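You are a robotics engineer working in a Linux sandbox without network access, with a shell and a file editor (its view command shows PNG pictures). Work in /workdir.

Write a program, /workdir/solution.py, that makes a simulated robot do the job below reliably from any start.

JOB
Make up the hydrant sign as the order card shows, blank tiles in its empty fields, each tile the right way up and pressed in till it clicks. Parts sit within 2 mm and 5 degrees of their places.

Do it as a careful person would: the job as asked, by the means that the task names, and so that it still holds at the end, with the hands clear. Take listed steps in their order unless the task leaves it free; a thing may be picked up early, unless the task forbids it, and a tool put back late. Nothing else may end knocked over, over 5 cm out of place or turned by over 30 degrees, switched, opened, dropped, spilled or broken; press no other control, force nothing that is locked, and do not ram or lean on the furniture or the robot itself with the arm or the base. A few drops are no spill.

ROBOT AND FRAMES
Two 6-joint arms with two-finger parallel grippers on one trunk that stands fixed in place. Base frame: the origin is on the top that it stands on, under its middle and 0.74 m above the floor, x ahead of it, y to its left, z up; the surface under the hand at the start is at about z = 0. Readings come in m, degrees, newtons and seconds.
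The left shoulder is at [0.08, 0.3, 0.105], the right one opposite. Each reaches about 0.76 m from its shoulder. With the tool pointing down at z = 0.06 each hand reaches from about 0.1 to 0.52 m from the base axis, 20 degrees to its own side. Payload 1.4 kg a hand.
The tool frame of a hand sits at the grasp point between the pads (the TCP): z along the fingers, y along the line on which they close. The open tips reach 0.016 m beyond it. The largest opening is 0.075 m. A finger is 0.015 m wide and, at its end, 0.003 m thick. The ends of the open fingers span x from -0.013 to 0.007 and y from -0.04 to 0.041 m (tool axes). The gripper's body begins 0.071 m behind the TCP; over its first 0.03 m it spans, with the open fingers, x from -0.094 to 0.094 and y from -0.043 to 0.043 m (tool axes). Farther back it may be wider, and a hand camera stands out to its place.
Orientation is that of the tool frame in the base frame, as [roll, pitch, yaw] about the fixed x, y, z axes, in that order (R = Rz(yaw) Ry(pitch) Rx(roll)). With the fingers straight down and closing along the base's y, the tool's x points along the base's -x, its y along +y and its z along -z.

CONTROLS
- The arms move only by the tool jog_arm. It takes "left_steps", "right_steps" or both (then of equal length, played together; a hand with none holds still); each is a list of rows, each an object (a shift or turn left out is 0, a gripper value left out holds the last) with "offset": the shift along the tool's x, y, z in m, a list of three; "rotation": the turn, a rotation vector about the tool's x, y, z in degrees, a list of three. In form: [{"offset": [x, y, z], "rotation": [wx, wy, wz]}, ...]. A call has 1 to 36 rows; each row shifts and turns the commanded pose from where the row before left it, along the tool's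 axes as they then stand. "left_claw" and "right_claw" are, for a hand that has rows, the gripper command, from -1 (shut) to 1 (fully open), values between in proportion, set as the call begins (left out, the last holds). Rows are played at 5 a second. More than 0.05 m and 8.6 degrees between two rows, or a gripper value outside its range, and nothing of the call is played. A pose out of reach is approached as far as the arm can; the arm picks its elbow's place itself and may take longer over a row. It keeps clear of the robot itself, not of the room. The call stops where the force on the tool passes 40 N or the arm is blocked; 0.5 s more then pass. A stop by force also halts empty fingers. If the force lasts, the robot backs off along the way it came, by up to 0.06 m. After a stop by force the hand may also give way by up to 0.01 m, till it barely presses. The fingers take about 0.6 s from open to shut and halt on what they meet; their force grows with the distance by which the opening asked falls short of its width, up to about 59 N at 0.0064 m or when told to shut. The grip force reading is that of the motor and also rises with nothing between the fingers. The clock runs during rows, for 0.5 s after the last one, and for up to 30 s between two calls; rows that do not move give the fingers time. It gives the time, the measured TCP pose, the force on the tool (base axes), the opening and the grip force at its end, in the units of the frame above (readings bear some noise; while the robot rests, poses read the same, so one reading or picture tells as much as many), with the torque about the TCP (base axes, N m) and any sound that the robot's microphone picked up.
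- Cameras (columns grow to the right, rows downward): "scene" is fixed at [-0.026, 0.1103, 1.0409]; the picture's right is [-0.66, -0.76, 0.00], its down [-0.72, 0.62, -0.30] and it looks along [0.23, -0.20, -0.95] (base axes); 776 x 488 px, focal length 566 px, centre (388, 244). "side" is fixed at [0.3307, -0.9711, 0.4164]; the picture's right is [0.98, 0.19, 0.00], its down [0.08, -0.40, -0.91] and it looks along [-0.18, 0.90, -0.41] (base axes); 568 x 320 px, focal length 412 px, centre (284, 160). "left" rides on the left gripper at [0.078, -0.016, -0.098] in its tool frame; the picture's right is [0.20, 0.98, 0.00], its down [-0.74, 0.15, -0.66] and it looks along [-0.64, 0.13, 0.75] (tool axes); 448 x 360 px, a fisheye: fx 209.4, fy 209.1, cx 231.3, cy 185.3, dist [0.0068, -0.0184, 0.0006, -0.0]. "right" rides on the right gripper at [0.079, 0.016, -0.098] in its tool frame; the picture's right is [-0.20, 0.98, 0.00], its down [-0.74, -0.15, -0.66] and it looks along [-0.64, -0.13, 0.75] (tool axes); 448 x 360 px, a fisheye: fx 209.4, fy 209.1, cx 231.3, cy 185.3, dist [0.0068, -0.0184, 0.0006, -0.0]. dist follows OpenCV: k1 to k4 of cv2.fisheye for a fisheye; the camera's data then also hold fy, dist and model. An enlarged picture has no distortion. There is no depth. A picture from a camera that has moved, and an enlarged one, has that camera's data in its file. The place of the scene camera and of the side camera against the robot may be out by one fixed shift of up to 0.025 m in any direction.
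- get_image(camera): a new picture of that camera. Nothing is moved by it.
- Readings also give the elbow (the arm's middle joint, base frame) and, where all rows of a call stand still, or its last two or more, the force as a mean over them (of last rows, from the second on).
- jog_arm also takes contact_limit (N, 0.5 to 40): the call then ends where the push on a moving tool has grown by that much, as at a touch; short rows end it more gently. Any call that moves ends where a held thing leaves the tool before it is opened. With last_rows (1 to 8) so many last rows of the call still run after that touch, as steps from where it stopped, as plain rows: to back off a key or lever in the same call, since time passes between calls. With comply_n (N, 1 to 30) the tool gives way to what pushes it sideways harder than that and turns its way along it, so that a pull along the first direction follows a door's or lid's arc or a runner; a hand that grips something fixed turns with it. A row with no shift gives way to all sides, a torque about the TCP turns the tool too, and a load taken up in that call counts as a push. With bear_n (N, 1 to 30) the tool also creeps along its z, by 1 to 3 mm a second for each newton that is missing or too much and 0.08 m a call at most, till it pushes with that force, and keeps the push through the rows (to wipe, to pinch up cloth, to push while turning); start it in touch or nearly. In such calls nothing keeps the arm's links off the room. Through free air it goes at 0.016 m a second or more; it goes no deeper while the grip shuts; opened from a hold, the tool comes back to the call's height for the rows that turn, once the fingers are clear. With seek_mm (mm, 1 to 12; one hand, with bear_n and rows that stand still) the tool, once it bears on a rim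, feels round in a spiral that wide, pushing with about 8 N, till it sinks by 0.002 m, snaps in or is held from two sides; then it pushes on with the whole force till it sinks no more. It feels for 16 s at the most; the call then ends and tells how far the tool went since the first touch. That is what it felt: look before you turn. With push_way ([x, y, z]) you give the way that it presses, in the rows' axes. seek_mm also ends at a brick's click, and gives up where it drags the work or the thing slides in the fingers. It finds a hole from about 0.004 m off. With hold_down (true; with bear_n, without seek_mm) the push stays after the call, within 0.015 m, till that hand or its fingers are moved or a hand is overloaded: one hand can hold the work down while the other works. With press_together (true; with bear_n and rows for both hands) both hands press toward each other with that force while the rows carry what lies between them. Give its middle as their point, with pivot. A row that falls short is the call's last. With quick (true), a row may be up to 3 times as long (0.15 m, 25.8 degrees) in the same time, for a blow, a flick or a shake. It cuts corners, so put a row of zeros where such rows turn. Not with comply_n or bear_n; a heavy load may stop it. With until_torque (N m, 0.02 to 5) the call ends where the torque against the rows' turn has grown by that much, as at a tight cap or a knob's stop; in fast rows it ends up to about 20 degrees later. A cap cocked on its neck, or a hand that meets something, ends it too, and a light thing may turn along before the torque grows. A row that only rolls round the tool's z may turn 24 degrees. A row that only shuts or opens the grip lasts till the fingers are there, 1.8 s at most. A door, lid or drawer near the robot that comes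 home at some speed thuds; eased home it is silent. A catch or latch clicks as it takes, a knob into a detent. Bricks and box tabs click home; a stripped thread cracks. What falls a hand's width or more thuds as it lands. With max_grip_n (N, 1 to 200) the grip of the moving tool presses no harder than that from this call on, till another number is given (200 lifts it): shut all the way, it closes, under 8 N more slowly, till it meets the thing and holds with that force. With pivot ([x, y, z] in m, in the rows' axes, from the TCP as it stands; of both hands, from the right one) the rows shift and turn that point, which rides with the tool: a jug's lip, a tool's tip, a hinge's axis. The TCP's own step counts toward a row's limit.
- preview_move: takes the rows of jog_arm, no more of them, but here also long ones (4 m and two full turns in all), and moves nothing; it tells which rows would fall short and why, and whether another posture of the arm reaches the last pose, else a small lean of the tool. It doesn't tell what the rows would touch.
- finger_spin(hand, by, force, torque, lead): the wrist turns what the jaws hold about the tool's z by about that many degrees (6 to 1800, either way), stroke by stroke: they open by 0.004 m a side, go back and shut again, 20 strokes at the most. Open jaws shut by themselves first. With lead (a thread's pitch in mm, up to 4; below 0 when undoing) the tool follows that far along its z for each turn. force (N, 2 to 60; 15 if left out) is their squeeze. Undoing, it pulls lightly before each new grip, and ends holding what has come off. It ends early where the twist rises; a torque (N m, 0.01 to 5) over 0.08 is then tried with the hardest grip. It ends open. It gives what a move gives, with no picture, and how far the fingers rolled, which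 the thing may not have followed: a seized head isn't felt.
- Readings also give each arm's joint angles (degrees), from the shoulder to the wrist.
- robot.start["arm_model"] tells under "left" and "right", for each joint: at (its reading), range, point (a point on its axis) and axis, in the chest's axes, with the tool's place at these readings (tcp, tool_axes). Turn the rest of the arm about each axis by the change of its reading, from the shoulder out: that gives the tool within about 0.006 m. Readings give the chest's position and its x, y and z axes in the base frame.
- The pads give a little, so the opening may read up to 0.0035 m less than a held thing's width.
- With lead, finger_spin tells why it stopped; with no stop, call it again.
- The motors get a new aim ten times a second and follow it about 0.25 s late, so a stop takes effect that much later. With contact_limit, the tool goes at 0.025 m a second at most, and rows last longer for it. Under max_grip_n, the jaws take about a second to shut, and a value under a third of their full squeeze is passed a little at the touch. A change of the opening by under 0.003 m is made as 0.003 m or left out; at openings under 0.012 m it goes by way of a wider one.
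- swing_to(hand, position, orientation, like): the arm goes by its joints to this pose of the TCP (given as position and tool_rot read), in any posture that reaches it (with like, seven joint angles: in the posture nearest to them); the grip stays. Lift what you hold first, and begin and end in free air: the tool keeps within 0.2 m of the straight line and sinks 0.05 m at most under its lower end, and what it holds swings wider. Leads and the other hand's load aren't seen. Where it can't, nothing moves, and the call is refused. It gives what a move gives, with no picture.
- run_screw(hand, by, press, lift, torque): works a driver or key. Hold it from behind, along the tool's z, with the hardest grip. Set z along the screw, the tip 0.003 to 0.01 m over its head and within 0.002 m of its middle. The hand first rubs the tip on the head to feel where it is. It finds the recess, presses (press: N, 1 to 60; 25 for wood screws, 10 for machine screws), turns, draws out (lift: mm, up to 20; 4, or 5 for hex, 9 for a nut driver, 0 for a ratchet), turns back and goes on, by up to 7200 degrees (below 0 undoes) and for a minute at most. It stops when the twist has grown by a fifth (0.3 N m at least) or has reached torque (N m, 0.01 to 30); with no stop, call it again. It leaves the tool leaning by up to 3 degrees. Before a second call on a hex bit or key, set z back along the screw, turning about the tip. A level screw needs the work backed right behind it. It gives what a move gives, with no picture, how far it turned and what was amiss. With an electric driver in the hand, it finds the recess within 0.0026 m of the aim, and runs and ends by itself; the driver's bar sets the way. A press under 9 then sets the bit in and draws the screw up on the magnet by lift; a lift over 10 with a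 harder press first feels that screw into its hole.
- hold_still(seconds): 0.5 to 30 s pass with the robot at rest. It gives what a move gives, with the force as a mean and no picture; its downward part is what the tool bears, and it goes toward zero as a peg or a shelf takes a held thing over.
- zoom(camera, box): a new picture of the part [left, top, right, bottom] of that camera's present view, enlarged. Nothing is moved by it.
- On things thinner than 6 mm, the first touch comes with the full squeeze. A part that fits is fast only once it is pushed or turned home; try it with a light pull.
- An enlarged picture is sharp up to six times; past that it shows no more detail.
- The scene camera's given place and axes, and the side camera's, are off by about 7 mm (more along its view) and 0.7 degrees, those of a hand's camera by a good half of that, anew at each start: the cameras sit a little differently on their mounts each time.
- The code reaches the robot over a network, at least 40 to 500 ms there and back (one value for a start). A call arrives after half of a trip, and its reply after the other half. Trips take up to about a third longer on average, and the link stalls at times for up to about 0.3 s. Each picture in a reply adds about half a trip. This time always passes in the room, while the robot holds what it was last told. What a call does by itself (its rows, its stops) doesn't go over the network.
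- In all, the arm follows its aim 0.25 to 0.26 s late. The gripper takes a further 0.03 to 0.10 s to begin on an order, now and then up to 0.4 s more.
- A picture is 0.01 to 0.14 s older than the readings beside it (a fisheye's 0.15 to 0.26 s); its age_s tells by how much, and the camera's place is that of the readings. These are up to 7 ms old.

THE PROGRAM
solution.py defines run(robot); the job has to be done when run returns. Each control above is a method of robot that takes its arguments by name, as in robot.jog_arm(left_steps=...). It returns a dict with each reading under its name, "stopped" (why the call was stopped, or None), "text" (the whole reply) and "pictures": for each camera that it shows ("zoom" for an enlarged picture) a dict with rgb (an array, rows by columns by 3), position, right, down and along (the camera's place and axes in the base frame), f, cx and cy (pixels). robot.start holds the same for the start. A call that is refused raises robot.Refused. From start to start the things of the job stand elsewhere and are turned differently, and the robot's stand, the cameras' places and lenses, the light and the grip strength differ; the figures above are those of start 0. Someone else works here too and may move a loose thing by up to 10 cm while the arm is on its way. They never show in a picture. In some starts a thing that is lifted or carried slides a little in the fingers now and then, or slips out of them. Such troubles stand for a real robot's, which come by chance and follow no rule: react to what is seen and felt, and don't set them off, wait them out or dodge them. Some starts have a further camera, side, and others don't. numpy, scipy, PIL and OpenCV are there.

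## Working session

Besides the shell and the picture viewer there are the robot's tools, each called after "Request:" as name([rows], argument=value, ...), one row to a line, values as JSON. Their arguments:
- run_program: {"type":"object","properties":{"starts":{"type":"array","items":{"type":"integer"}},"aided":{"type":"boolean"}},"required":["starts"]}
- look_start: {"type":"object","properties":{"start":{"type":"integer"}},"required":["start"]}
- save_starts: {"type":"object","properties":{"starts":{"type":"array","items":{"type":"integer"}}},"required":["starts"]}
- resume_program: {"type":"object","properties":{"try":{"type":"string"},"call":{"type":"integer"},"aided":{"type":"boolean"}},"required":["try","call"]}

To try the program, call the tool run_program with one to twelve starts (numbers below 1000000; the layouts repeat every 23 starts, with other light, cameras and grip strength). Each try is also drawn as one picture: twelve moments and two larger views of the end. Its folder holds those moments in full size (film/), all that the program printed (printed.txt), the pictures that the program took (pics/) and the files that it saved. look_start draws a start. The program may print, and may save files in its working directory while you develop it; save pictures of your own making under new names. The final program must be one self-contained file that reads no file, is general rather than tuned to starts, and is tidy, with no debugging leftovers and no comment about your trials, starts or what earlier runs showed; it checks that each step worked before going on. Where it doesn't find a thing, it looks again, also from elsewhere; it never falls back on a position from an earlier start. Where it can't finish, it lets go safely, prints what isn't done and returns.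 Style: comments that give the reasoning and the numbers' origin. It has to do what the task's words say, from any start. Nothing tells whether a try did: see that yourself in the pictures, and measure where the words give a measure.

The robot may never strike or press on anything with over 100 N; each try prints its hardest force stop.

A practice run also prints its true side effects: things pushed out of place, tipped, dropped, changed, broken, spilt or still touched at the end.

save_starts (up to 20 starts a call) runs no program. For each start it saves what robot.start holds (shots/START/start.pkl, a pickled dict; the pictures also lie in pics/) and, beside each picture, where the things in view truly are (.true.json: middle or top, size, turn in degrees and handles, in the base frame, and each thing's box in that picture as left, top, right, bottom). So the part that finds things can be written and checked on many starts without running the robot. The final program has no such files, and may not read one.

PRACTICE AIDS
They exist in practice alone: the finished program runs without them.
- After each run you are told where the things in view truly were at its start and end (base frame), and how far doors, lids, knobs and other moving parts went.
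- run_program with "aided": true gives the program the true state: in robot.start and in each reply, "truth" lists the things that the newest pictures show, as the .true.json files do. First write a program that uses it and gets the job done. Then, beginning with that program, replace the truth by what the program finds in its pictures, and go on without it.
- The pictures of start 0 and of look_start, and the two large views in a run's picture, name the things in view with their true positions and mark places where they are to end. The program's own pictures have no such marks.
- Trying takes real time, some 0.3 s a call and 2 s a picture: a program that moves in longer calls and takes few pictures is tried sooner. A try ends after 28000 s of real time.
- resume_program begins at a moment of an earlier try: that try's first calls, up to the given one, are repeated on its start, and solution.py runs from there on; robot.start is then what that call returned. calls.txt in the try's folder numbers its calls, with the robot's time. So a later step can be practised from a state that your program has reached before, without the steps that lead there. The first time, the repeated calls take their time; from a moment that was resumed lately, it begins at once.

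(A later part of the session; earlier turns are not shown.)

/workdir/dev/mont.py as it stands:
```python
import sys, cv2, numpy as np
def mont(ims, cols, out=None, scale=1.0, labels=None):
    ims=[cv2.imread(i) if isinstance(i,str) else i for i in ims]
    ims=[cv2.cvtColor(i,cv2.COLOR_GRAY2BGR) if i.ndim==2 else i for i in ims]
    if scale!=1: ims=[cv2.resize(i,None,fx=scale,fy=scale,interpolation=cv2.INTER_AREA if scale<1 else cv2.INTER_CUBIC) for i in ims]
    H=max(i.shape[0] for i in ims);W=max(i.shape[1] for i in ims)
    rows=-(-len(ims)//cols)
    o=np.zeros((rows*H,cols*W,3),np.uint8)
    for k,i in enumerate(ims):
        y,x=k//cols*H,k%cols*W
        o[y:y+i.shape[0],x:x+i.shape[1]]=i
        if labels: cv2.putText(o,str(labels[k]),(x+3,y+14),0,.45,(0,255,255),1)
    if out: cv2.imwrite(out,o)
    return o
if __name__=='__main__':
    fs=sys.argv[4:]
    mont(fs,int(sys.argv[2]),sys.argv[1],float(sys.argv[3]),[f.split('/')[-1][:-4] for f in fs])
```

View /workdir/view/m.jpg

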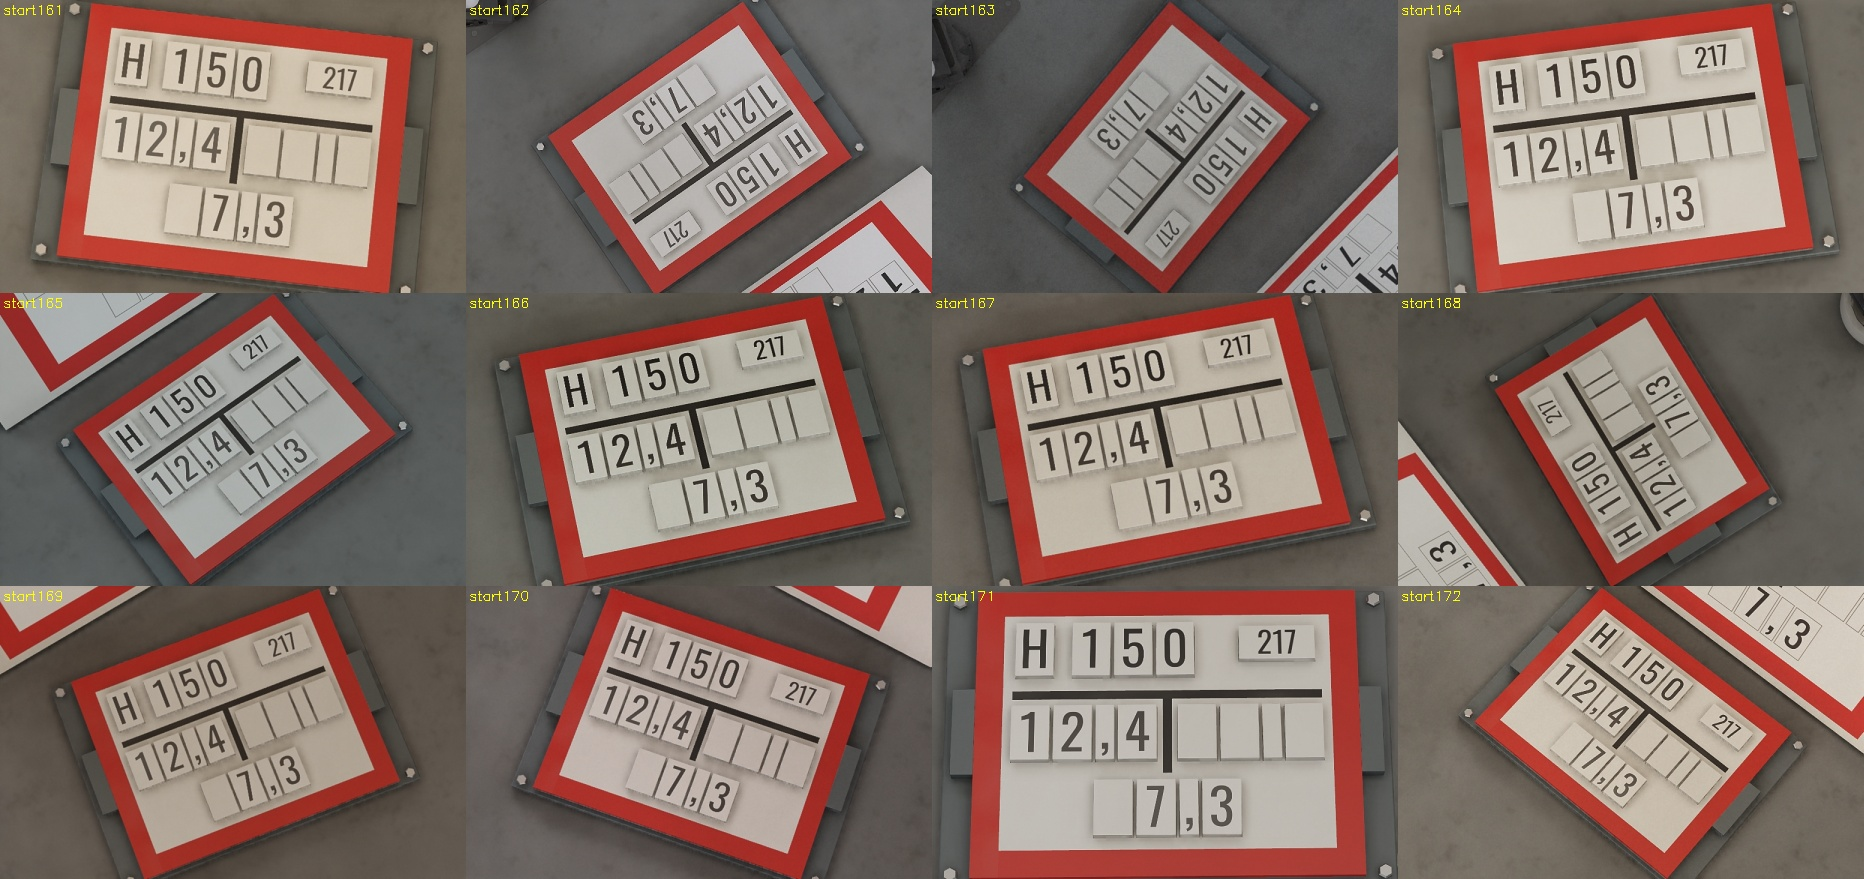

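Request:
run_program(starts=[173,174,175,176,177,178,179,180,181,182,183])

```text
start 173: the program ran to its end; ended at 1361 s after 838 calls; force stops 0; side effects: none; picture: runs/050_start173/film.png
truly, at the start (base frame, m): letter tile middle [0.206, -0.347, 0.005], turned -112.0 degrees; digit tile middle [0.313, 0.263, 0.005], turned -62.0 degrees; digit tile middle [0.383, -0.277, 0.005], turned -92.0 degrees; digit tile middle [0.118, 0.023, 0.005], turned -109.0 degrees; number tile middle [0.451, -0.403, 0.005], turned 114.0 degrees; digit tile middle [0.386, -0.349, 0.005], turned -160.0 degrees; digit tile middle [0.258, 0.127, 0.005], turned -80.0 degrees; comma tile middle [0.236, 0.178, 0.005], turned -90.0 degrees; digit tile middle [0.285, -0.313, 0.005], turned -92.0 degrees; blank tile middle [0.291, -0.254, 0.005], turned -84.0 degrees; blank tile middle [0.392, 0.178, 0.005], turned -78.0 degrees; narrow blank tile middle [0.212, -0.28, 0.005], turned 117.0 degrees; blank tile middle [0.168, 0.187, 0.005], turned -97.0 degrees; blank tile middle [0.455, 0.215, 0.005], turned -102.0 degrees; digit tile middle [0.185, 0.127, 0.005], turned -100.0 degrees; comma tile middle [0.24, -0.48, 0.005], turned 136.0 degrees
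truly, at the end (base frame, m): letter tile middle [0.374, 0.016, 0.017], turned -91.0 degrees; digit tile middle [0.374, -0.02, 0.017], turned -90.0 degrees; digit tile middle [0.374, -0.048, 0.017], turned -90.0 degrees; digit tile middle [0.374, -0.075, 0.017], turned -90.0 degrees; number tile middle [0.378, -0.142, 0.017], turned -90.0 degrees; digit tile middle [0.315, 0.018, 0.017], turned -90.0 degrees; digit tile middle [0.315, -0.009, 0.017], turned -90.0 degrees; comma tile middle [0.315, -0.03, 0.017], turned -90.0 degrees; digit tile middle [0.315, -0.051, 0.017], turned -91.0 degrees; blank tile middle [0.315, -0.117, 0.017], turned -90.0 degrees; blank tile middle [0.263, -0.035, 0.017], turned 90.0 degrees; narrow blank tile middle [0.315, -0.138, 0.017], turned 90.0 degrees; blank tile middle [0.315, -0.089, 0.017], turned 90.0 degrees; blank tile middle [0.315, -0.159, 0.017], turned 90.0 degrees; digit tile middle [0.263, -0.063, 0.017], turned -90.0 degrees; comma tile middle [0.263, -0.084, 0.017], turned -91.0 degrees
Done: every tile has snapped in, and the sign reads as the card does.

start 174: the program ran to its end; ended at 1319 s after 906 calls; force stops 0; side effects: none; picture: runs/050_start174/film.png
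truly, at the start (base frame, m): letter tile middle [0.231, -0.372, 0.005], turned -98.0 degrees; digit tile middle [0.231, 0.182, 0.005], turned -88.0 degrees; digit tile middle [0.39, -0.321, 0.005], turned -85.0 degrees; digit tile middle [0.256, 0.069, 0.005], turned -91.0 degrees; number tile middle [0.415, -0.402, 0.005], turned -147.0 degrees; digit tile middle [0.319, -0.506, 0.005], turned -179.0 degrees; digit tile middle [0.321, 0.056, 0.005], turned 147.0 degrees; comma tile middle [0.257, 0.249, 0.005], turned -7.0 degrees; digit tile middle [0.323, -0.366, 0.005], turned -89.0 degrees; blank tile middle [0.311, -0.31, 0.005], turned -72.0 degrees; blank tile middle [0.291, 0.178, 0.005], turned -85.0 degrees; narrow blank tile middle [0.122, -0.245, 0.005], turned 69.0 degrees; blank tile middle [0.256, 0.122, 0.005], turned -82.0 degrees; blank tile middle [0.389, 0.212, 0.005], turned -99.0 degrees; digit tile middle [0.411, 0.154, 0.005], turned -95.0 degrees; comma tile middle [0.131, -0.486, 0.005], turned -50.0 degrees
truly, at the end (base frame, m): letter tile middle [0.374, -0.034, 0.017], turned -90.0 degrees; digit tile middle [0.315, -0.031, 0.017], turned -90.0 degrees; digit tile middle [0.374, -0.098, 0.017], turned -90.0 degrees; digit tile middle [0.374, -0.125, 0.017], turned -90.0 degrees; number tile middle [0.378, -0.192, 0.017], turned -90.0 degrees; digit tile middle [0.374, -0.071, 0.017], turned -90.0 degrees; digit tile middle [0.315, -0.059, 0.017], turned -90.0 degrees; comma tile middle [0.315, -0.08, 0.017], turned -90.0 degrees; digit tile middle [0.315, -0.101, 0.017], turned -90.0 degrees; blank tile middle [0.315, -0.167, 0.017], turned -91.0 degrees; blank tile middle [0.263, -0.085, 0.017], turned -90.0 degrees; narrow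 blank tile middle [0.315, -0.188, 0.017], turned -91.0 degrees; blank tile middle [0.315, -0.208, 0.017], turned -90.0 degrees; blank tile middle [0.315, -0.139, 0.017], turned 90.0 degrees; digit tile middle [0.263, -0.113, 0.017], turned -90.0 degrees; comma tile middle [0.263, -0.134, 0.017], turned -91.0 degrees
Done: every tile has snapped in, and the sign reads as the card does.

start 175: the program ran to its end; ended at 1250 s after 844 calls; force stops 0; side effects: none; picture: runs/050_start175/film.png
truly, at the start (base frame, m): letter tile middle [0.133, -0.109, 0.005], turned -82.0 degrees; digit tile middle [0.317, 0.381, 0.005], turned -83.0 degrees; digit tile middle [0.381, -0.155, 0.005], turned -87.0 degrees; digit tile middle [0.162, 0.164, 0.005], turned -103.0 degrees; number tile middle [0.46, -0.173, 0.005], turned -30.0 degrees; digit tile middle [0.385, -0.221, 0.005], turned -94.0 degrees; digit tile middle [0.301, 0.278, 0.005], turned -93.0 degrees; comma tile middle [0.128, 0.371, 0.005], turned -120.0 degrees; digit tile middle [0.229, -0.147, 0.005], turned -129.0 degrees; blank tile middle [0.289, -0.149, 0.005], turned -69.0 degrees; blank tile middle [0.383, 0.326, 0.005], turned -87.0 degrees; narrow blank tile middle [0.151, 0.076, 0.005], turned 55.0 degrees; blank tile middle [0.244, 0.322, 0.005], turned -79.0 degrees; blank tile middle [0.442, 0.41, 0.005], turned -66.0 degrees; digit tile middle [0.312, 0.33, 0.005], turned -85.0 degrees; comma tile middle [0.244, -0.231, 0.005], turned -67.0 degrees
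truly, at the end (base frame, m): letter tile middle [0.374, 0.167, 0.017], turned -90.0 degrees; digit tile middle [0.374, 0.129, 0.017], turned -90.0 degrees; digit tile middle [0.374, 0.102, 0.017], turned -90.0 degrees; digit tile middle [0.374, 0.075, 0.017], turned -90.0 degrees; number tile middle [0.378, 0.008, 0.017], turned -90.0 degrees; digit tile middle [0.315, 0.168, 0.017], turned -90.0 degrees; digit tile middle [0.315, 0.141, 0.017], turned -90.0 degrees; comma tile middle [0.315, 0.12, 0.017], turned -90.0 degrees; digit tile middle [0.315, 0.099, 0.017], turned -90.0 degrees; blank tile middle [0.315, -0.009, 0.017], turned -90.0 degrees; blank tile middle [0.315, 0.033, 0.017], turned 90.0 degrees; narrow blank tile middle [0.315, 0.012, 0.017], turned 90.0 degrees; blank tile middle [0.315, 0.061, 0.017], turned 91.0 degrees; blank tile middle [0.263, 0.115, 0.017], turned 90.0 degrees; digit tile middle [0.263, 0.087, 0.017], turned -90.0 degrees; comma tile middle [0.263, 0.066, 0.017], turned -90.0 degrees
Done: every tile has snapped in, and the sign reads as the card does.

start 176: the program ran to its end; ended at 1268 s after 848 calls; force stops 0; side effects: none; picture: runs/050_start176/film.png
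truly, at the start (base frame, m): letter tile middle [0.218, -0.347, 0.005], turned -117.0 degrees; digit tile middle [0.257, 0.23, 0.005], turned -105.0 degrees; digit tile middle [0.375, -0.286, 0.005], turned -37.0 degrees; digit tile middle [0.13, 0.054, 0.005], turned -73.0 degrees; number tile middle [0.476, -0.371, 0.005], turned 40.0 degrees; digit tile middle [0.406, -0.362, 0.005], turned -92.0 degrees; digit tile middle [0.27, 0.126, 0.005], turned -89.0 degrees; comma tile middle [0.258, 0.344, 0.005], turned -11.0 degrees; digit tile middle [0.293, -0.309, 0.005], turned -86.0 degrees; blank tile middle [0.294, -0.249, 0.005], turned -98.0 degrees; blank tile middle [0.394, 0.171, 0.005], turned -85.0 degrees; narrow blank tile middle [0.084, -0.144, 0.005], turned 100.0 degrees; blank tile middle [0.143, 0.151, 0.005], turned -102.0 degrees; blank tile middle [0.384, 0.279, 0.005], turned -62.0 degrees; digit tile middle [0.337, 0.208, 0.005], turned -102.0 degrees; comma tile middle [0.274, -0.36, 0.005], turned -131.0 degrees
truly, at the end (base frame, m): letter tile middle [0.374, 0.017, 0.017], turned -90.0 degrees; digit tile middle [0.315, 0.019, 0.017], turned -89.0 degrees; digit tile middle [0.374, -0.048, 0.017], turned -90.0 degrees; digit tile middle [0.374, -0.075, 0.017], turned -90.0 degrees; number tile middle [0.378, -0.142, 0.017], turned -90.0 degrees; digit tile middle [0.374, -0.021, 0.017], turned -90.0 degrees; digit tile middle [0.315, -0.009, 0.017], turned -90.0 degrees; comma tile middle [0.315, -0.03, 0.017], turned -90.0 degrees; digit tile middle [0.315, -0.051, 0.017], turned -90.0 degrees; blank tile middle [0.315, -0.117, 0.017], turned 90.0 degrees; blank tile middle [0.263, -0.035, 0.017], turned 90.0 degrees; narrow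 blank tile middle [0.315, -0.138, 0.017], turned 90.0 degrees; blank tile middle [0.315, -0.159, 0.017], turned 90.0 degrees; blank tile middle [0.315, -0.089, 0.017], turned 90.0 degrees; digit tile middle [0.263, -0.063, 0.017], turned -90.0 degrees; comma tile middle [0.263, -0.084, 0.017], turned -90.0 degrees
Done: every tile has snapped in, and the sign reads as the card does.

start 177: the program ran to its end; ended at 1374 s after 944 calls; force stops 0; side effects: none; picture: runs/050_start177/film.png
truly, at the start (base frame, m): letter tile middle [0.244, -0.193, 0.005], turned 99.0 degrees; digit tile middle [0.309, 0.344, 0.005], turned -135.0 degrees; digit tile middle [0.38, -0.205, 0.005], turned -75.0 degrees; digit tile middle [0.149, 0.124, 0.005], turned -57.0 degrees; number tile middle [0.482, -0.133, 0.005], turned 87.0 degrees; digit tile middle [0.354, -0.264, 0.005], turned -72.0 degrees; digit tile middle [0.29, 0.22, 0.005], turned -70.0 degrees; digit tile middle [0.215, -0.246, 0.005], turned -99.0 degrees; blank tile middle [0.321, -0.153, 0.005], turned -88.0 degrees; blank tile middle [0.403, 0.276, 0.005], turned -100.0 degrees; narrow blank tile middle [0.085, -0.12, 0.005], turned 166.0 degrees; blank tile middle [0.213, 0.226, 0.005], turned -108.0 degrees; blank tile middle [0.479, 0.261, 0.005], turned -91.0 degrees; digit tile middle [0.263, 0.278, 0.005], turned -79.0 degrees; comma tile middle [0.23, -0.322, 0.005], turned -110.0 degrees; digit tile middle [0.458, 0.178, 0.005], turned -64.0 degrees
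truly, at the end (base frame, m): letter tile middle [0.374, 0.117, 0.017], turned -90.0 degrees; digit tile middle [0.374, 0.08, 0.017], turned -90.0 degrees; digit tile middle [0.374, 0.052, 0.017], turned -90.0 degrees; digit tile middle [0.374, 0.025, 0.017], turned -90.0 degrees; number tile middle [0.378, -0.042, 0.017], turned -90.0 degrees; digit tile middle [0.315, 0.119, 0.017], turned -90.0 degrees; digit tile middle [0.315, 0.091, 0.017], turned -90.0 degrees; comma tile middle [0.315, 0.07, 0.017], turned -90.0 degrees; digit tile middle [0.315, 0.049, 0.017], turned -90.0 degrees; blank tile middle [0.263, 0.065, 0.017], turned -90.0 degrees; blank tile middle [0.315, -0.058, 0.017], turned -90.0 degrees; narrow blank tile middle [0.315, -0.038, 0.017], turned -90.0 degrees; blank tile middle [0.315, -0.017, 0.017], turned -90.0 degrees; blank tile middle [0.315, 0.011, 0.017], turned -90.0 degrees; digit tile middle [0.263, 0.037, 0.017], turned -90.0 degrees; comma tile middle [0.263, 0.016, 0.017], turned -90.0 degrees
Done: every tile has snapped in, and the sign reads as the card does.

start 178: the program ran to its end; ended at 1634 s after 990 calls; force stops 0; side effects: none; picture: runs/050_start178/film.png
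truly, at the start (base frame, m): letter tile middle [0.119, -0.205, 0.005], turned 65.0 degrees; digit tile middle [0.251, 0.293, 0.005], turned -97.0 degrees; digit tile middle [0.392, -0.202, 0.005], turned -74.0 degrees; digit tile middle [0.155, 0.171, 0.005], turned -73.0 degrees; number tile middle [0.381, -0.285, 0.005], turned 1.0 degrees; digit tile middle [0.187, -0.241, 0.005], turned -103.0 degrees; digit tile middle [0.31, 0.166, 0.005], turned -91.0 degrees; comma tile middle [0.192, 0.353, 0.005], turned -10.0 degrees; digit tile middle [0.313, -0.294, 0.005], turned -100.0 degrees; blank tile middle [0.29, -0.233, 0.005], turned -82.0 degrees; blank tile middle [0.441, 0.169, 0.005], turned -65.0 degrees; narrow blank tile middle [0.104, -0.048, 0.005], turned -25.0 degrees; blank tile middle [0.225, 0.215, 0.005], turned -103.0 degrees; blank tile middle [0.402, 0.301, 0.005], turned -83.0 degrees; digit tile middle [0.366, 0.236, 0.005], turned -118.0 degrees; comma tile middle [0.181, -0.38, 0.005], turned -86.0 degrees
truly, at the end (base frame, m): letter tile middle [0.374, 0.067, 0.017], turned -90.0 degrees; digit tile middle [0.374, 0.03, 0.017], turned -90.0 degrees; digit tile middle [0.374, 0.002, 0.017], turned -90.0 degrees; digit tile middle [0.374, -0.025, 0.017], turned -90.0 degrees; number tile middle [0.378, -0.092, 0.017], turned -90.0 degrees; digit tile middle [0.315, 0.069, 0.017], turned -90.0 degrees; digit tile middle [0.315, 0.041, 0.017], turned -90.0 degrees; comma tile middle [0.315, 0.02, 0.017], turned -90.0 degrees; digit tile middle [0.315, -0.001, 0.017], turned -90.0 degrees; blank tile middle [0.315, -0.067, 0.017], turned -90.0 degrees; blank tile middle [0.315, -0.109, 0.017], turned -90.0 degrees; narrow blank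 tile middle [0.315, -0.088, 0.017], turned -90.0 degrees; blank tile middle [0.315, -0.039, 0.017], turned -91.0 degrees; blank tile middle [0.263, 0.015, 0.017], turned 90.0 degrees; digit tile middle [0.263, -0.013, 0.017], turned -90.0 degrees; comma tile middle [0.263, -0.034, 0.017], turned -90.0 degrees
Done: every tile has snapped in, and the sign reads as the card does.

start 179: the program ran to its end; ended at 1505 s after 966 calls; force stops 0; side effects: none; picture: runs/050_start179/film.png
truly, at the start (base frame, m): letter tile middle [0.179, -0.247, 0.005], turned -93.0 degrees; digit tile middle [0.189, 0.281, 0.005], turned -72.0 degrees; digit tile middle [0.383, -0.212, 0.005], turned -93.0 degrees; digit tile middle [0.146, 0.133, 0.005], turned -75.0 degrees; number tile middle [0.383, -0.367, 0.005], turned 129.0 degrees; digit tile middle [0.254, -0.319, 0.005], turned -50.0 degrees; digit tile middle [0.289, 0.173, 0.005], turned -48.0 degrees; comma tile middle [0.303, 0.326, 0.005], turned 82.0 degrees; digit tile middle [0.366, -0.265, 0.005], turned -72.0 degrees; blank tile middle [0.256, -0.251, 0.005], turned -95.0 degrees; blank tile middle [0.393, 0.229, 0.005], turned -78.0 degrees; narrow blank tile middle [0.124, -0.141, 0.005], turned 25.0 degrees; blank tile middle [0.142, 0.221, 0.005], turned -124.0 degrees; blank tile middle [0.36, 0.289, 0.005], turned -94.0 degrees; digit tile middle [0.217, 0.182, 0.005], turned -93.0 degrees; comma tile middle [0.198, -0.432, 0.005], turned -1.0 degrees
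truly, at the end (base frame, m): letter tile middle [0.374, 0.066, 0.017], turned -90.0 degrees; digit tile middle [0.374, 0.029, 0.017], turned -90.0 degrees; digit tile middle [0.374, 0.002, 0.017], turned -90.0 degrees; digit tile middle [0.374, -0.025, 0.017], turned -90.0 degrees; number tile middle [0.378, -0.092, 0.017], turned -90.0 degrees; digit tile middle [0.315, 0.069, 0.017], turned -90.0 degrees; digit tile middle [0.315, 0.041, 0.017], turned -90.0 degrees; comma tile middle [0.315, 0.02, 0.017], turned -90.0 degrees; digit tile middle [0.315, -0.001, 0.017], turned -89.0 degrees; blank tile middle [0.315, -0.067, 0.017], turned 90.0 degrees; blank tile middle [0.315, -0.039, 0.017], turned -90.0 degrees; narrow blank tile middle [0.315, -0.088, 0.017], turned 90.0 degrees; blank tile middle [0.315, -0.109, 0.017], turned -90.0 degrees; blank tile middle [0.263, 0.015, 0.017], turned -90.0 degrees; digit tile middle [0.263, -0.013, 0.017], turned -90.0 degrees; comma tile middle [0.263, -0.034, 0.017], turned -90.0 degrees
Done: every tile has snapped in, and the sign reads as the card does.

start 180: the program ran to its end; ended at 1588 s after 931 calls; force stops 0; side effects: none; picture: runs/050_start180/film.png
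truly, at the start (base frame, m): letter tile middle [0.182, -0.457, 0.005], turned 64.0 degrees; digit tile middle [0.274, 0.101, 0.005], turned -95.0 degrees; digit tile middle [0.372, -0.437, 0.005], turned -28.0 degrees; digit tile middle [0.164, -0.02, 0.005], turned -86.0 degrees; number tile middle [0.402, -0.547, 0.005], turned -102.0 degrees; digit tile middle [0.196, -0.592, 0.005], turned -14.0 degrees; digit tile middle [0.244, -0.031, 0.005], turned -72.0 degrees; comma tile middle [0.096, 0.027, 0.005], turned 158.0 degrees; digit tile middle [0.306, -0.478, 0.005], turned -118.0 degrees; blank tile middle [0.24, -0.41, 0.005], turned -89.0 degrees; blank tile middle [0.393, 0.029, 0.005], turned -65.0 degrees; narrow blank tile middle [0.148, -0.283, 0.005], turned 0.0 degrees; blank tile middle [0.315, -0.032, 0.005], turned -73.0 degrees; blank tile middle [0.419, 0.123, 0.005], turned -98.0 degrees; digit tile middle [0.231, 0.048, 0.005], turned -87.0 degrees; comma tile middle [0.079, -0.476, 0.005], turned 18.0 degrees
truly, at the end (base frame, m): letter tile middle [0.374, -0.134, 0.017], turned -90.0 degrees; digit tile middle [0.315, -0.131, 0.017], turned -89.0 degrees; digit tile middle [0.374, -0.198, 0.017], turned -90.0 degrees; digit tile middle [0.374, -0.225, 0.017], turned -90.0 degrees; number tile middle [0.378, -0.292, 0.017], turned -90.0 degrees; digit tile middle [0.374, -0.17, 0.017], turned -90.0 degrees; digit tile middle [0.315, -0.159, 0.017], turned -90.0 degrees; comma tile middle [0.263, -0.234, 0.017], turned -90.0 degrees; digit tile middle [0.315, -0.201, 0.017], turned -90.0 degrees; blank tile middle [0.315, -0.239, 0.017], turned -90.0 degrees; blank tile middle [0.263, -0.185, 0.017], turned -90.0 degrees; narrow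 blank tile middle [0.315, -0.288, 0.017], turned -91.0 degrees; blank tile middle [0.315, -0.267, 0.017], turned -90.0 degrees; blank tile middle [0.315, -0.309, 0.017], turned 90.0 degrees; digit tile middle [0.263, -0.213, 0.017], turned -90.0 degrees; comma tile middle [0.315, -0.18, 0.017], turned -90.0 degrees
Done: every tile has snapped in, and the sign reads as the card does.

start 181: the program ran to its end; ended at 1442 s after 874 calls; force stops 0; side effects: none; picture: runs/050_start181/film.png
truly, at the start (base frame, m): letter tile middle [0.18, -0.193, 0.005], turned -90.0 degrees; digit tile middle [0.377, 0.426, 0.005], turned -93.0 degrees; digit tile middle [0.41, -0.137, 0.005], turned -68.0 degrees; digit tile middle [0.131, 0.216, 0.005], turned -64.0 degrees; number tile middle [0.476, -0.183, 0.005], turned 28.0 degrees; digit tile middle [0.199, -0.139, 0.005], turned -92.0 degrees; digit tile middle [0.265, 0.261, 0.005], turned 152.0 degrees; comma tile middle [0.223, 0.435, 0.005], turned 53.0 degrees; digit tile middle [0.381, -0.191, 0.005], turned -75.0 degrees; blank tile middle [0.274, -0.148, 0.005], turned -16.0 degrees; blank tile middle [0.412, 0.328, 0.005], turned -81.0 degrees; narrow blank tile middle [0.129, -0.007, 0.005], turned 97.0 degrees; blank tile middle [0.318, 0.386, 0.005], turned -80.0 degrees; blank tile middle [0.415, 0.381, 0.005], turned -102.0 degrees; digit tile middle [0.204, 0.303, 0.005], turned -94.0 degrees; comma tile middle [0.282, -0.249, 0.005], turned 126.0 degrees
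truly, at the end (base frame, m): letter tile middle [0.374, 0.166, 0.017], turned -90.0 degrees; digit tile middle [0.374, 0.13, 0.017], turned -90.0 degrees; digit tile middle [0.374, 0.102, 0.017], turned -90.0 degrees; digit tile middle [0.374, 0.075, 0.017], turned -90.0 degrees; number tile middle [0.378, 0.008, 0.017], turned -90.0 degrees; digit tile middle [0.315, 0.168, 0.017], turned -90.0 degrees; digit tile middle [0.315, 0.141, 0.017], turned -90.0 degrees; comma tile middle [0.315, 0.12, 0.017], turned -89.0 degrees; digit tile middle [0.315, 0.099, 0.017], turned -90.0 degrees; blank tile middle [0.263, 0.115, 0.017], turned 89.0 degrees; blank tile middle [0.315, 0.033, 0.017], turned 90.0 degrees; narrow blank tile middle [0.315, 0.012, 0.017], turned 89.0 degrees; blank tile middle [0.315, -0.008, 0.017], turned 90.0 degrees; blank tile middle [0.315, 0.061, 0.017], turned -90.0 degrees; digit tile middle [0.263, 0.087, 0.017], turned -90.0 degrees; comma tile middle [0.263, 0.066, 0.017], turned -90.0 degrees
Done: every tile has snapped in, and the sign reads as the card does.

start 182: the program ran to its end; ended at 1673 s after 1106 calls; force stops 0; side effects: none; picture: runs/050_start182/film.png
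truly, at the start (base frame, m): letter tile middle [0.125, -0.161, 0.005], turned 145.0 degrees; digit tile middle [0.33, 0.33, 0.005], turned -67.0 degrees; digit tile middle [0.389, -0.245, 0.005], turned 39.0 degrees; digit tile middle [0.137, 0.084, 0.005], turned -98.0 degrees; number tile middle [0.406, -0.321, 0.005], turned -39.0 degrees; digit tile middle [0.222, -0.272, 0.005], turned -92.0 degrees; digit tile middle [0.274, 0.164, 0.005], turned -78.0 degrees; comma tile middle [0.173, 0.283, 0.005], turned -70.0 degrees; digit tile middle [0.326, -0.26, 0.005], turned -108.0 degrees; blank tile middle [0.312, -0.203, 0.005], turned -102.0 degrees; blank tile middle [0.298, 0.277, 0.005], turned -74.0 degrees; narrow blank tile middle [0.059, -0.171, 0.005], turned -44.0 degrees; blank tile middle [0.138, 0.197, 0.005], turned -60.0 degrees; blank tile middle [0.376, 0.245, 0.005], turned -98.0 degrees; digit tile middle [0.202, 0.189, 0.005], turned -94.0 degrees; comma tile middle [0.208, -0.341, 0.005], turned -53.0 degrees
truly, at the end (base frame, m): letter tile middle [0.374, 0.067, 0.017], turned -90.0 degrees; digit tile middle [0.374, 0.03, 0.017], turned -90.0 degrees; digit tile middle [0.374, 0.002, 0.017], turned -90.0 degrees; digit tile middle [0.374, -0.025, 0.017], turned -91.0 degrees; number tile middle [0.378, -0.092, 0.017], turned -90.0 degrees; digit tile middle [0.315, 0.069, 0.017], turned -90.0 degrees; digit tile middle [0.315, 0.041, 0.017], turned -90.0 degrees; comma tile middle [0.315, 0.02, 0.017], turned -90.0 degrees; digit tile middle [0.315, -0.001, 0.017], turned -90.0 degrees; blank tile middle [0.315, -0.067, 0.017], turned 90.0 degrees; blank tile middle [0.315, -0.109, 0.017], turned -90.0 degrees; narrow blank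 tile middle [0.315, -0.088, 0.017], turned 90.0 degrees; blank tile middle [0.315, -0.039, 0.017], turned -90.0 degrees; blank tile middle [0.263, 0.015, 0.017], turned -90.0 degrees; digit tile middle [0.263, -0.013, 0.017], turned -90.0 degrees; comma tile middle [0.263, -0.034, 0.017], turned -90.0 degrees
Done: every tile has snapped in, and the sign reads as the card does.

start 183: the program ran to its end; ended at 1327 s after 878 calls; force stops 0; side effects: none; picture: runs/050_start183/film.png
truly, at the start (base frame, m): letter tile middle [0.128, -0.423, 0.005], turned -45.0 degrees; digit tile middle [0.283, 0.128, 0.005], turned -157.0 degrees; digit tile middle [0.445, -0.402, 0.005], turned -149.0 degrees; digit tile middle [0.147, -0.078, 0.005], turned -61.0 degrees; number tile middle [0.362, -0.556, 0.005], turned 18.0 degrees; digit tile middle [0.164, -0.604, 0.005], turned 91.0 degrees; digit tile middle [0.226, -0.024, 0.005], turned -57.0 degrees; comma tile middle [0.103, -0.028, 0.005], turned 69.0 degrees; digit tile middle [0.401, -0.473, 0.005], turned -69.0 degrees; blank tile middle [0.327, -0.453, 0.005], turned -75.0 degrees; blank tile middle [0.458, -0.054, 0.005], turned -67.0 degrees; narrow blank tile middle [0.165, -0.309, 0.005], turned -76.0 degrees; blank tile middle [0.214, 0.054, 0.005], turned -100.0 degrees; blank tile middle [0.468, 0.067, 0.005], turned -98.0 degrees; digit tile middle [0.407, 0.026, 0.005], turned -64.0 degrees; comma tile middle [0.14, -0.488, 0.005], turned 102.0 degrees
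truly, at the end (base frame, m): letter tile middle [0.374, -0.133, 0.017], turned -90.0 degrees; digit tile middle [0.374, -0.17, 0.017], turned -90.0 degrees; digit tile middle [0.374, -0.198, 0.017], turned -90.0 degrees; digit tile middle [0.374, -0.225, 0.017], turned -90.0 degrees; number tile middle [0.378, -0.292, 0.017], turned -90.0 degrees; digit tile middle [0.315, -0.132, 0.017], turned -90.0 degrees; digit tile middle [0.315, -0.159, 0.017], turned -90.0 degrees; comma tile middle [0.263, -0.234, 0.017], turned -90.0 degrees; digit tile middle [0.315, -0.201, 0.017], turned -90.0 degrees; blank tile middle [0.263, -0.185, 0.017], turned -89.0 degrees; blank tile middle [0.315, -0.239, 0.017], turned -90.0 degrees; narrow blank tile middle [0.315, -0.288, 0.017], turned -90.0 degrees; blank tile middle [0.315, -0.267, 0.017], turned 90.0 degrees; blank tile middle [0.315, -0.309, 0.017], turned 90.0 degrees; digit tile middle [0.263, -0.213, 0.017], turned -90.0 degrees; comma tile middle [0.315, -0.18, 0.017], turned -91.0 degrees
Done: every tile has snapped in, and the sign reads as the card does.
```

```bash
cd /workdir; rm -f view/end/*; for d in runs/050_*; do cp $(ls $d/pics/*zoom.png | sort -V | tail -1) view/end/${d##*_}.png; done; python3 dev/mont.py view/m.jpg 4 0.5 view/end/*.png; ls runs/050_start182; cat runs/049_*/calls.txt runs/050_*/calls.txt | cut -d' ' -f4- | sort | uniq -c | sort -rn | head; python3 - <<'E'
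import glob,re
for d in sorted(glob.glob('runs/049_*')+glob.glob('runs/050_*')):
    c=[l.split() for l in open(d+'/calls.txt')]
    runs=[];i=0
    while i<len(c):
        j=i
        while j<len(c) and c[j][3]=='zoom': j+=1
        if j-i>=4: runs.append((int(c[i][0]),j-i))
        i=max(j,i+1)
    print(d[-8:],[r for r in runs if r[0]>170 or r[1]<15])
E
```

```text
calls.txt
film
film.png
pics
printed.txt
solution.py
  10914 jog_arm
   5359 zoom
   3280 swing_to
    985 preview_move
     23 get_image
start161 [(143, 10), (195, 9)]
start162 []
start163 [(774, 8)]
start164 [(133, 10), (646, 10)]
start165 [(447, 9)]
start166 [(131, 10), (639, 10), (732, 9), (764, 9), (939, 10)]
start167 [(123, 10), (842, 9), (868, 9)]
start168 []
start169 [(127, 10), (814, 9)]
start170 [(127, 10), (183, 9)]
start171 [(133, 10), (189, 9)]
start172 [(127, 9)]
start173 []
start174 []
start175 []
start176 []
start177 [(137, 10), (193, 9), (708, 10), (732, 9)]
start178 [(131, 10), (209, 9), (247, 9)]
start179 [(247, 8)]
start180 [(195, 8), (317, 8), (680, 8), (724, 8), (746, 8)]
start181 [(561, 8)]
start182 [(129, 10), (330, 9), (380, 9), (403, 9), (426, 9), (513, 10), (541, 9), (913, 10)]
start183 [(124, 9), (143, 8), (686, 9)]
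```

View /workdir/view/m.jpg

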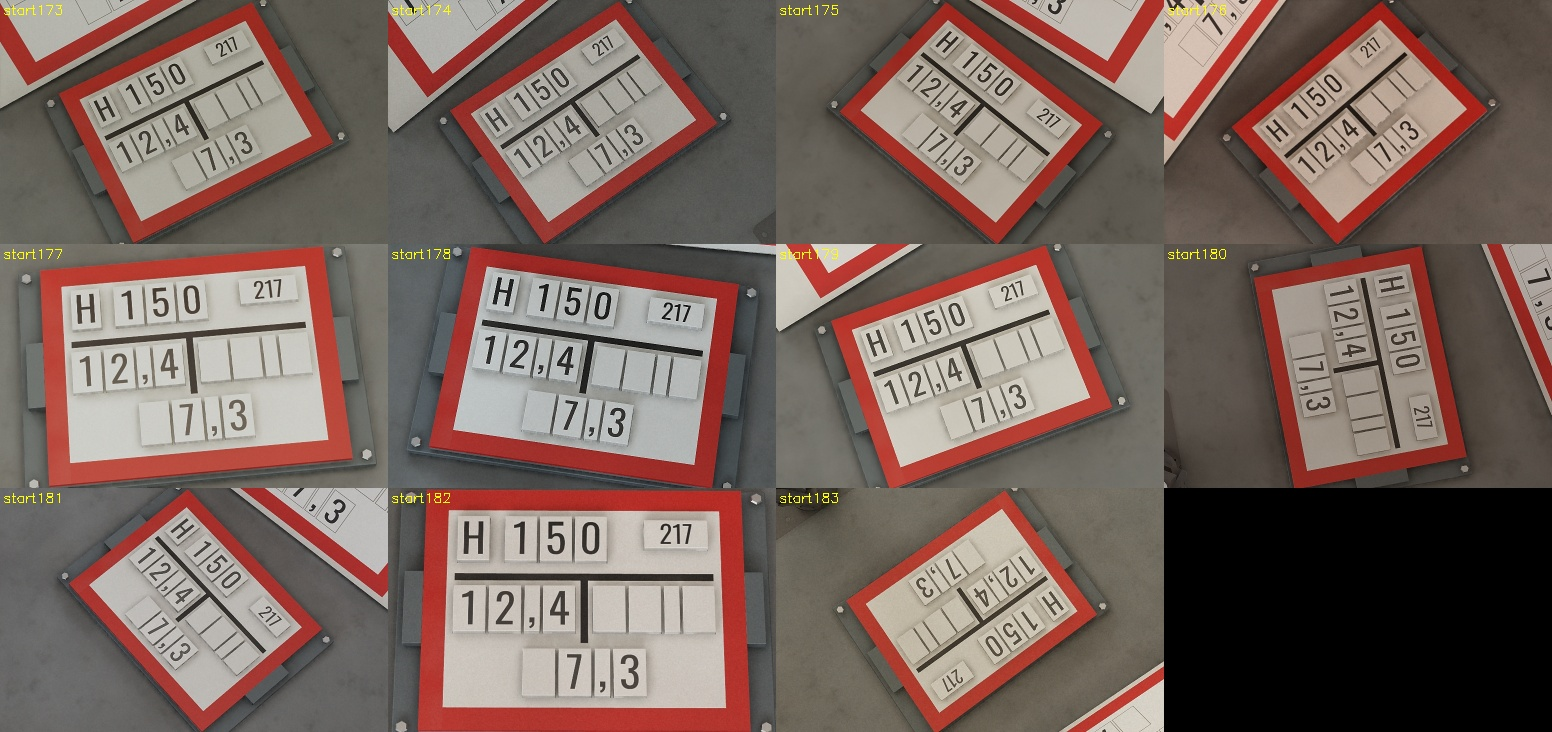

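```bash
cd /workdir; rm -f view/end/*; python3 - <<'E'
import glob,re,shutil
for d in sorted(glob.glob('runs/049_*')+glob.glob('runs/050_*')):
    c=[l.split() for l in open(d+'/calls.txt')]
    pics=sorted([p for p in glob.glob(d+'/pics/*.png') if not p.split('/')[-1].startswith('000')],key=lambda p:int(p.split('/')[-1].split('_')[0]))
    pc=[i for i,x in enumerate(c) if x[3] in('zoom','get_image')]
    assert len(pc)==len(pics),(d,len(pc),len(pics))
    runs=[];i=0
    while i<len(c):
        j=i
        while j<len(c) and c[j][3]=='zoom': j+=1
        if j-i>=4 and i>139 and (d[-3:],i+1)!=('161',143): runs.append((i,j-i))
        i=max(j,i+1)
    for i,n in runs:
        k=pc.index(i)-1
        shutil.copy(pics[k],f'view/end/{d[-3:]}_{i+1}.png')
        print(d[-3:],i+1,n,''.join(x[3][0] for x in c[i-22:i]))
E
python3 dev/mont.py view/m.jpg 8 0.4 view/end/*.png
```

```text
161 195 9 jjjzjjjjjsszsjpjsjzjss
163 774 8 jjzjjjjjjjsszspjsjzjss
164 646 10 jzjjzjjzjjzpjsjjjjjjss
165 447 9 zjjjsjjjjjsssjpjsjzjss
166 639 10 jpjsjzjjzjjzpjsjjjjjss
166 732 9 jjjzjjjjsszsjpjppppjss
166 764 9 jsjzjsjzjppppjsjjjjjss
166 939 10 zjjzjsjzjzjjjjzjjjjjss
167 842 9 jpjpjpjpjsjzpppjpjpjss
167 868 9 zzzzzsjppppppjsjjjjjss
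169 814 9 jjjjzjjjjjsszspjsjzjss
170 183 9 jjjjjsszsjpjsjzjjzjjss
171 189 9 jjjzjjjjjsszsjpjsjzjss
177 193 9 jjzjjjjjjsszsjpjsjzjss
177 708 10 jjzjjsjzjzjjjjzjjjjjss
177 732 9 zzzzzzzzsppppjsjjjjjss
178 209 9 jjsjjjjjjsssjppjsjzjss
178 247 9 pjjzjjjsjjjjjpjsjzjjss
179 247 8 jjjzjjjjjsszsjpjsjzjss
180 195 8 jjjjzjjjjsszsjpjsjzjss
180 317 8 zjjjjsszsjpjsjzpjjsjss
180 680 8 ppjpjppppppppppppjpjss
180 724 8 pppjsjzpjpjppppppjpjss
180 746 8 zzzzzzzzsjpppjsjjjjjss
181 561 8 jjjzjjjjjsszsjpjsjzjss
182 330 9 jjzjjzjjzjjzjjzjjzjjss
182 380 9 jjzjjzjjzjjzjjzjjzjjss
182 403 9 zzzzzzzzsjpjsjzpjjsjss
182 426 9 zzzzzzzzspjsjzpjsjsjss
182 513 10 jsszsjpjsjzjjzjjzjsjss
182 541 9 zzzzsjpjsjjjpjsjjjjjss
182 913 10 jzjsjzjzjzjjjjzjjjjjss
183 143 8 jsszzzzzzzzzsjpjsjzjss
183 686 9 jzjjsjzjzjjjjzjjjjjjss
```

View /workdir/view/m.jpg

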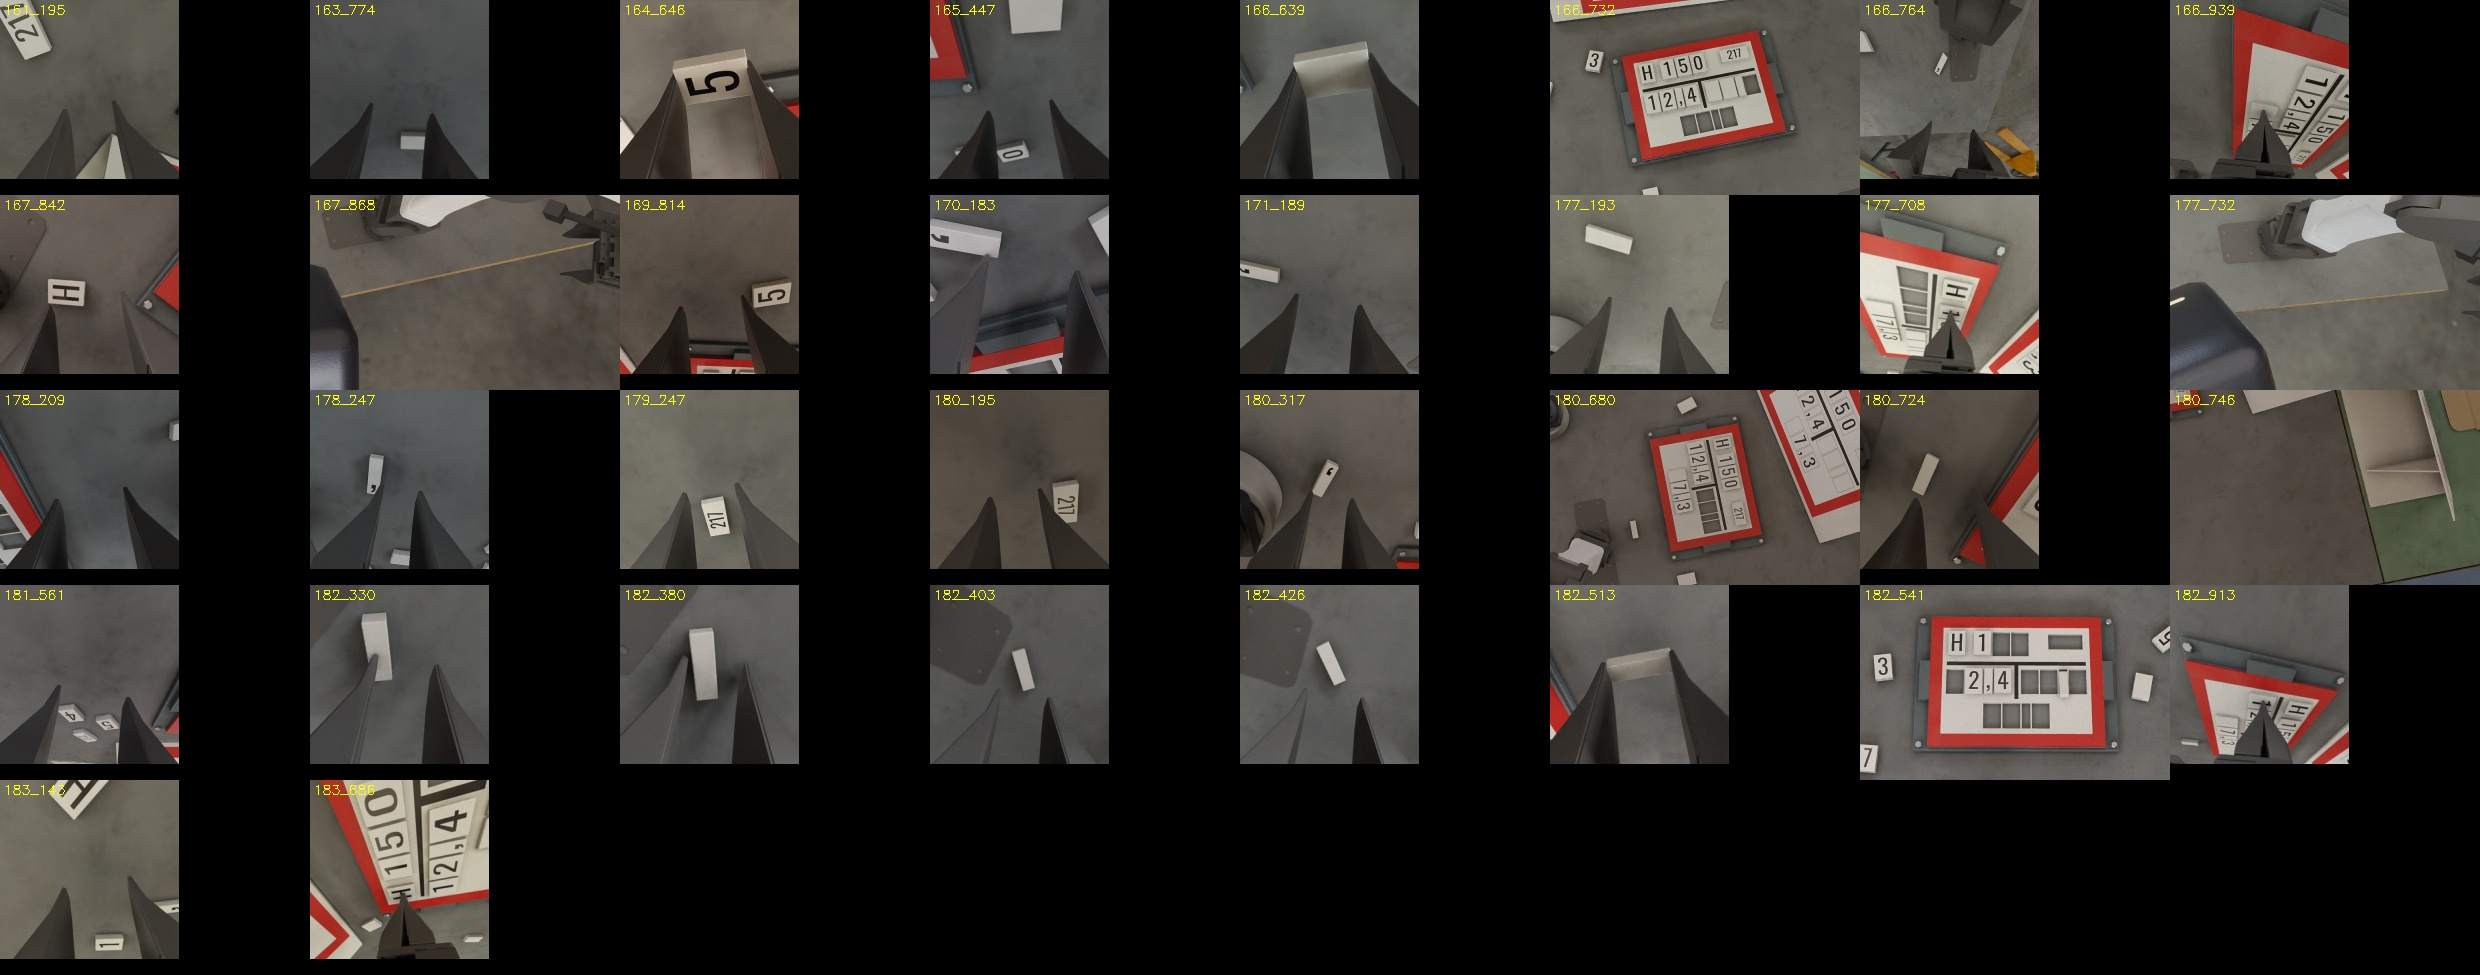

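```bash
cd /workdir; python3 dev/mont.py view/m.jpg 2 1.0 view/end/182_513.png view/end/182_541.png; cmp solution.py runs/050_start182/solution.py && cmp solution.py final_049.py && echo same; grep -niE "\bstart [0-9]|trial|earlier run|practice|truth" solution.py | cut -c1-140
```

```text
same
285:        def misses(trial):
286:            return ((picture.pixels(trial, edges[use, :3]) - found[use]) * normal[use]).sum(1)
```

View /workdir/view/m.jpg

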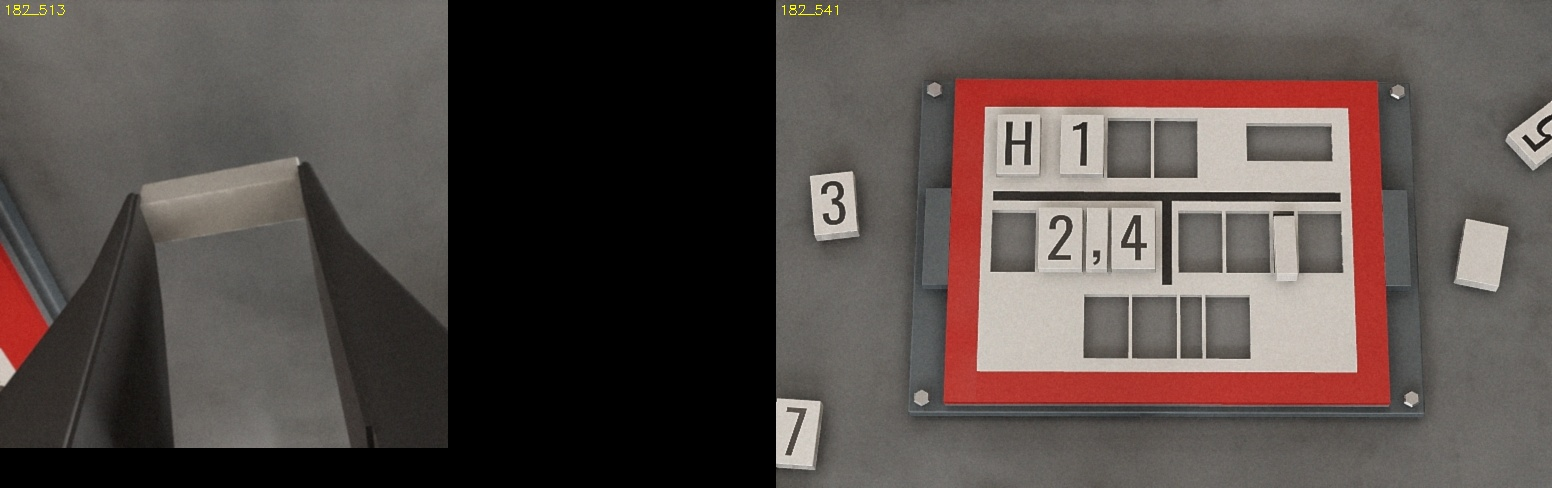

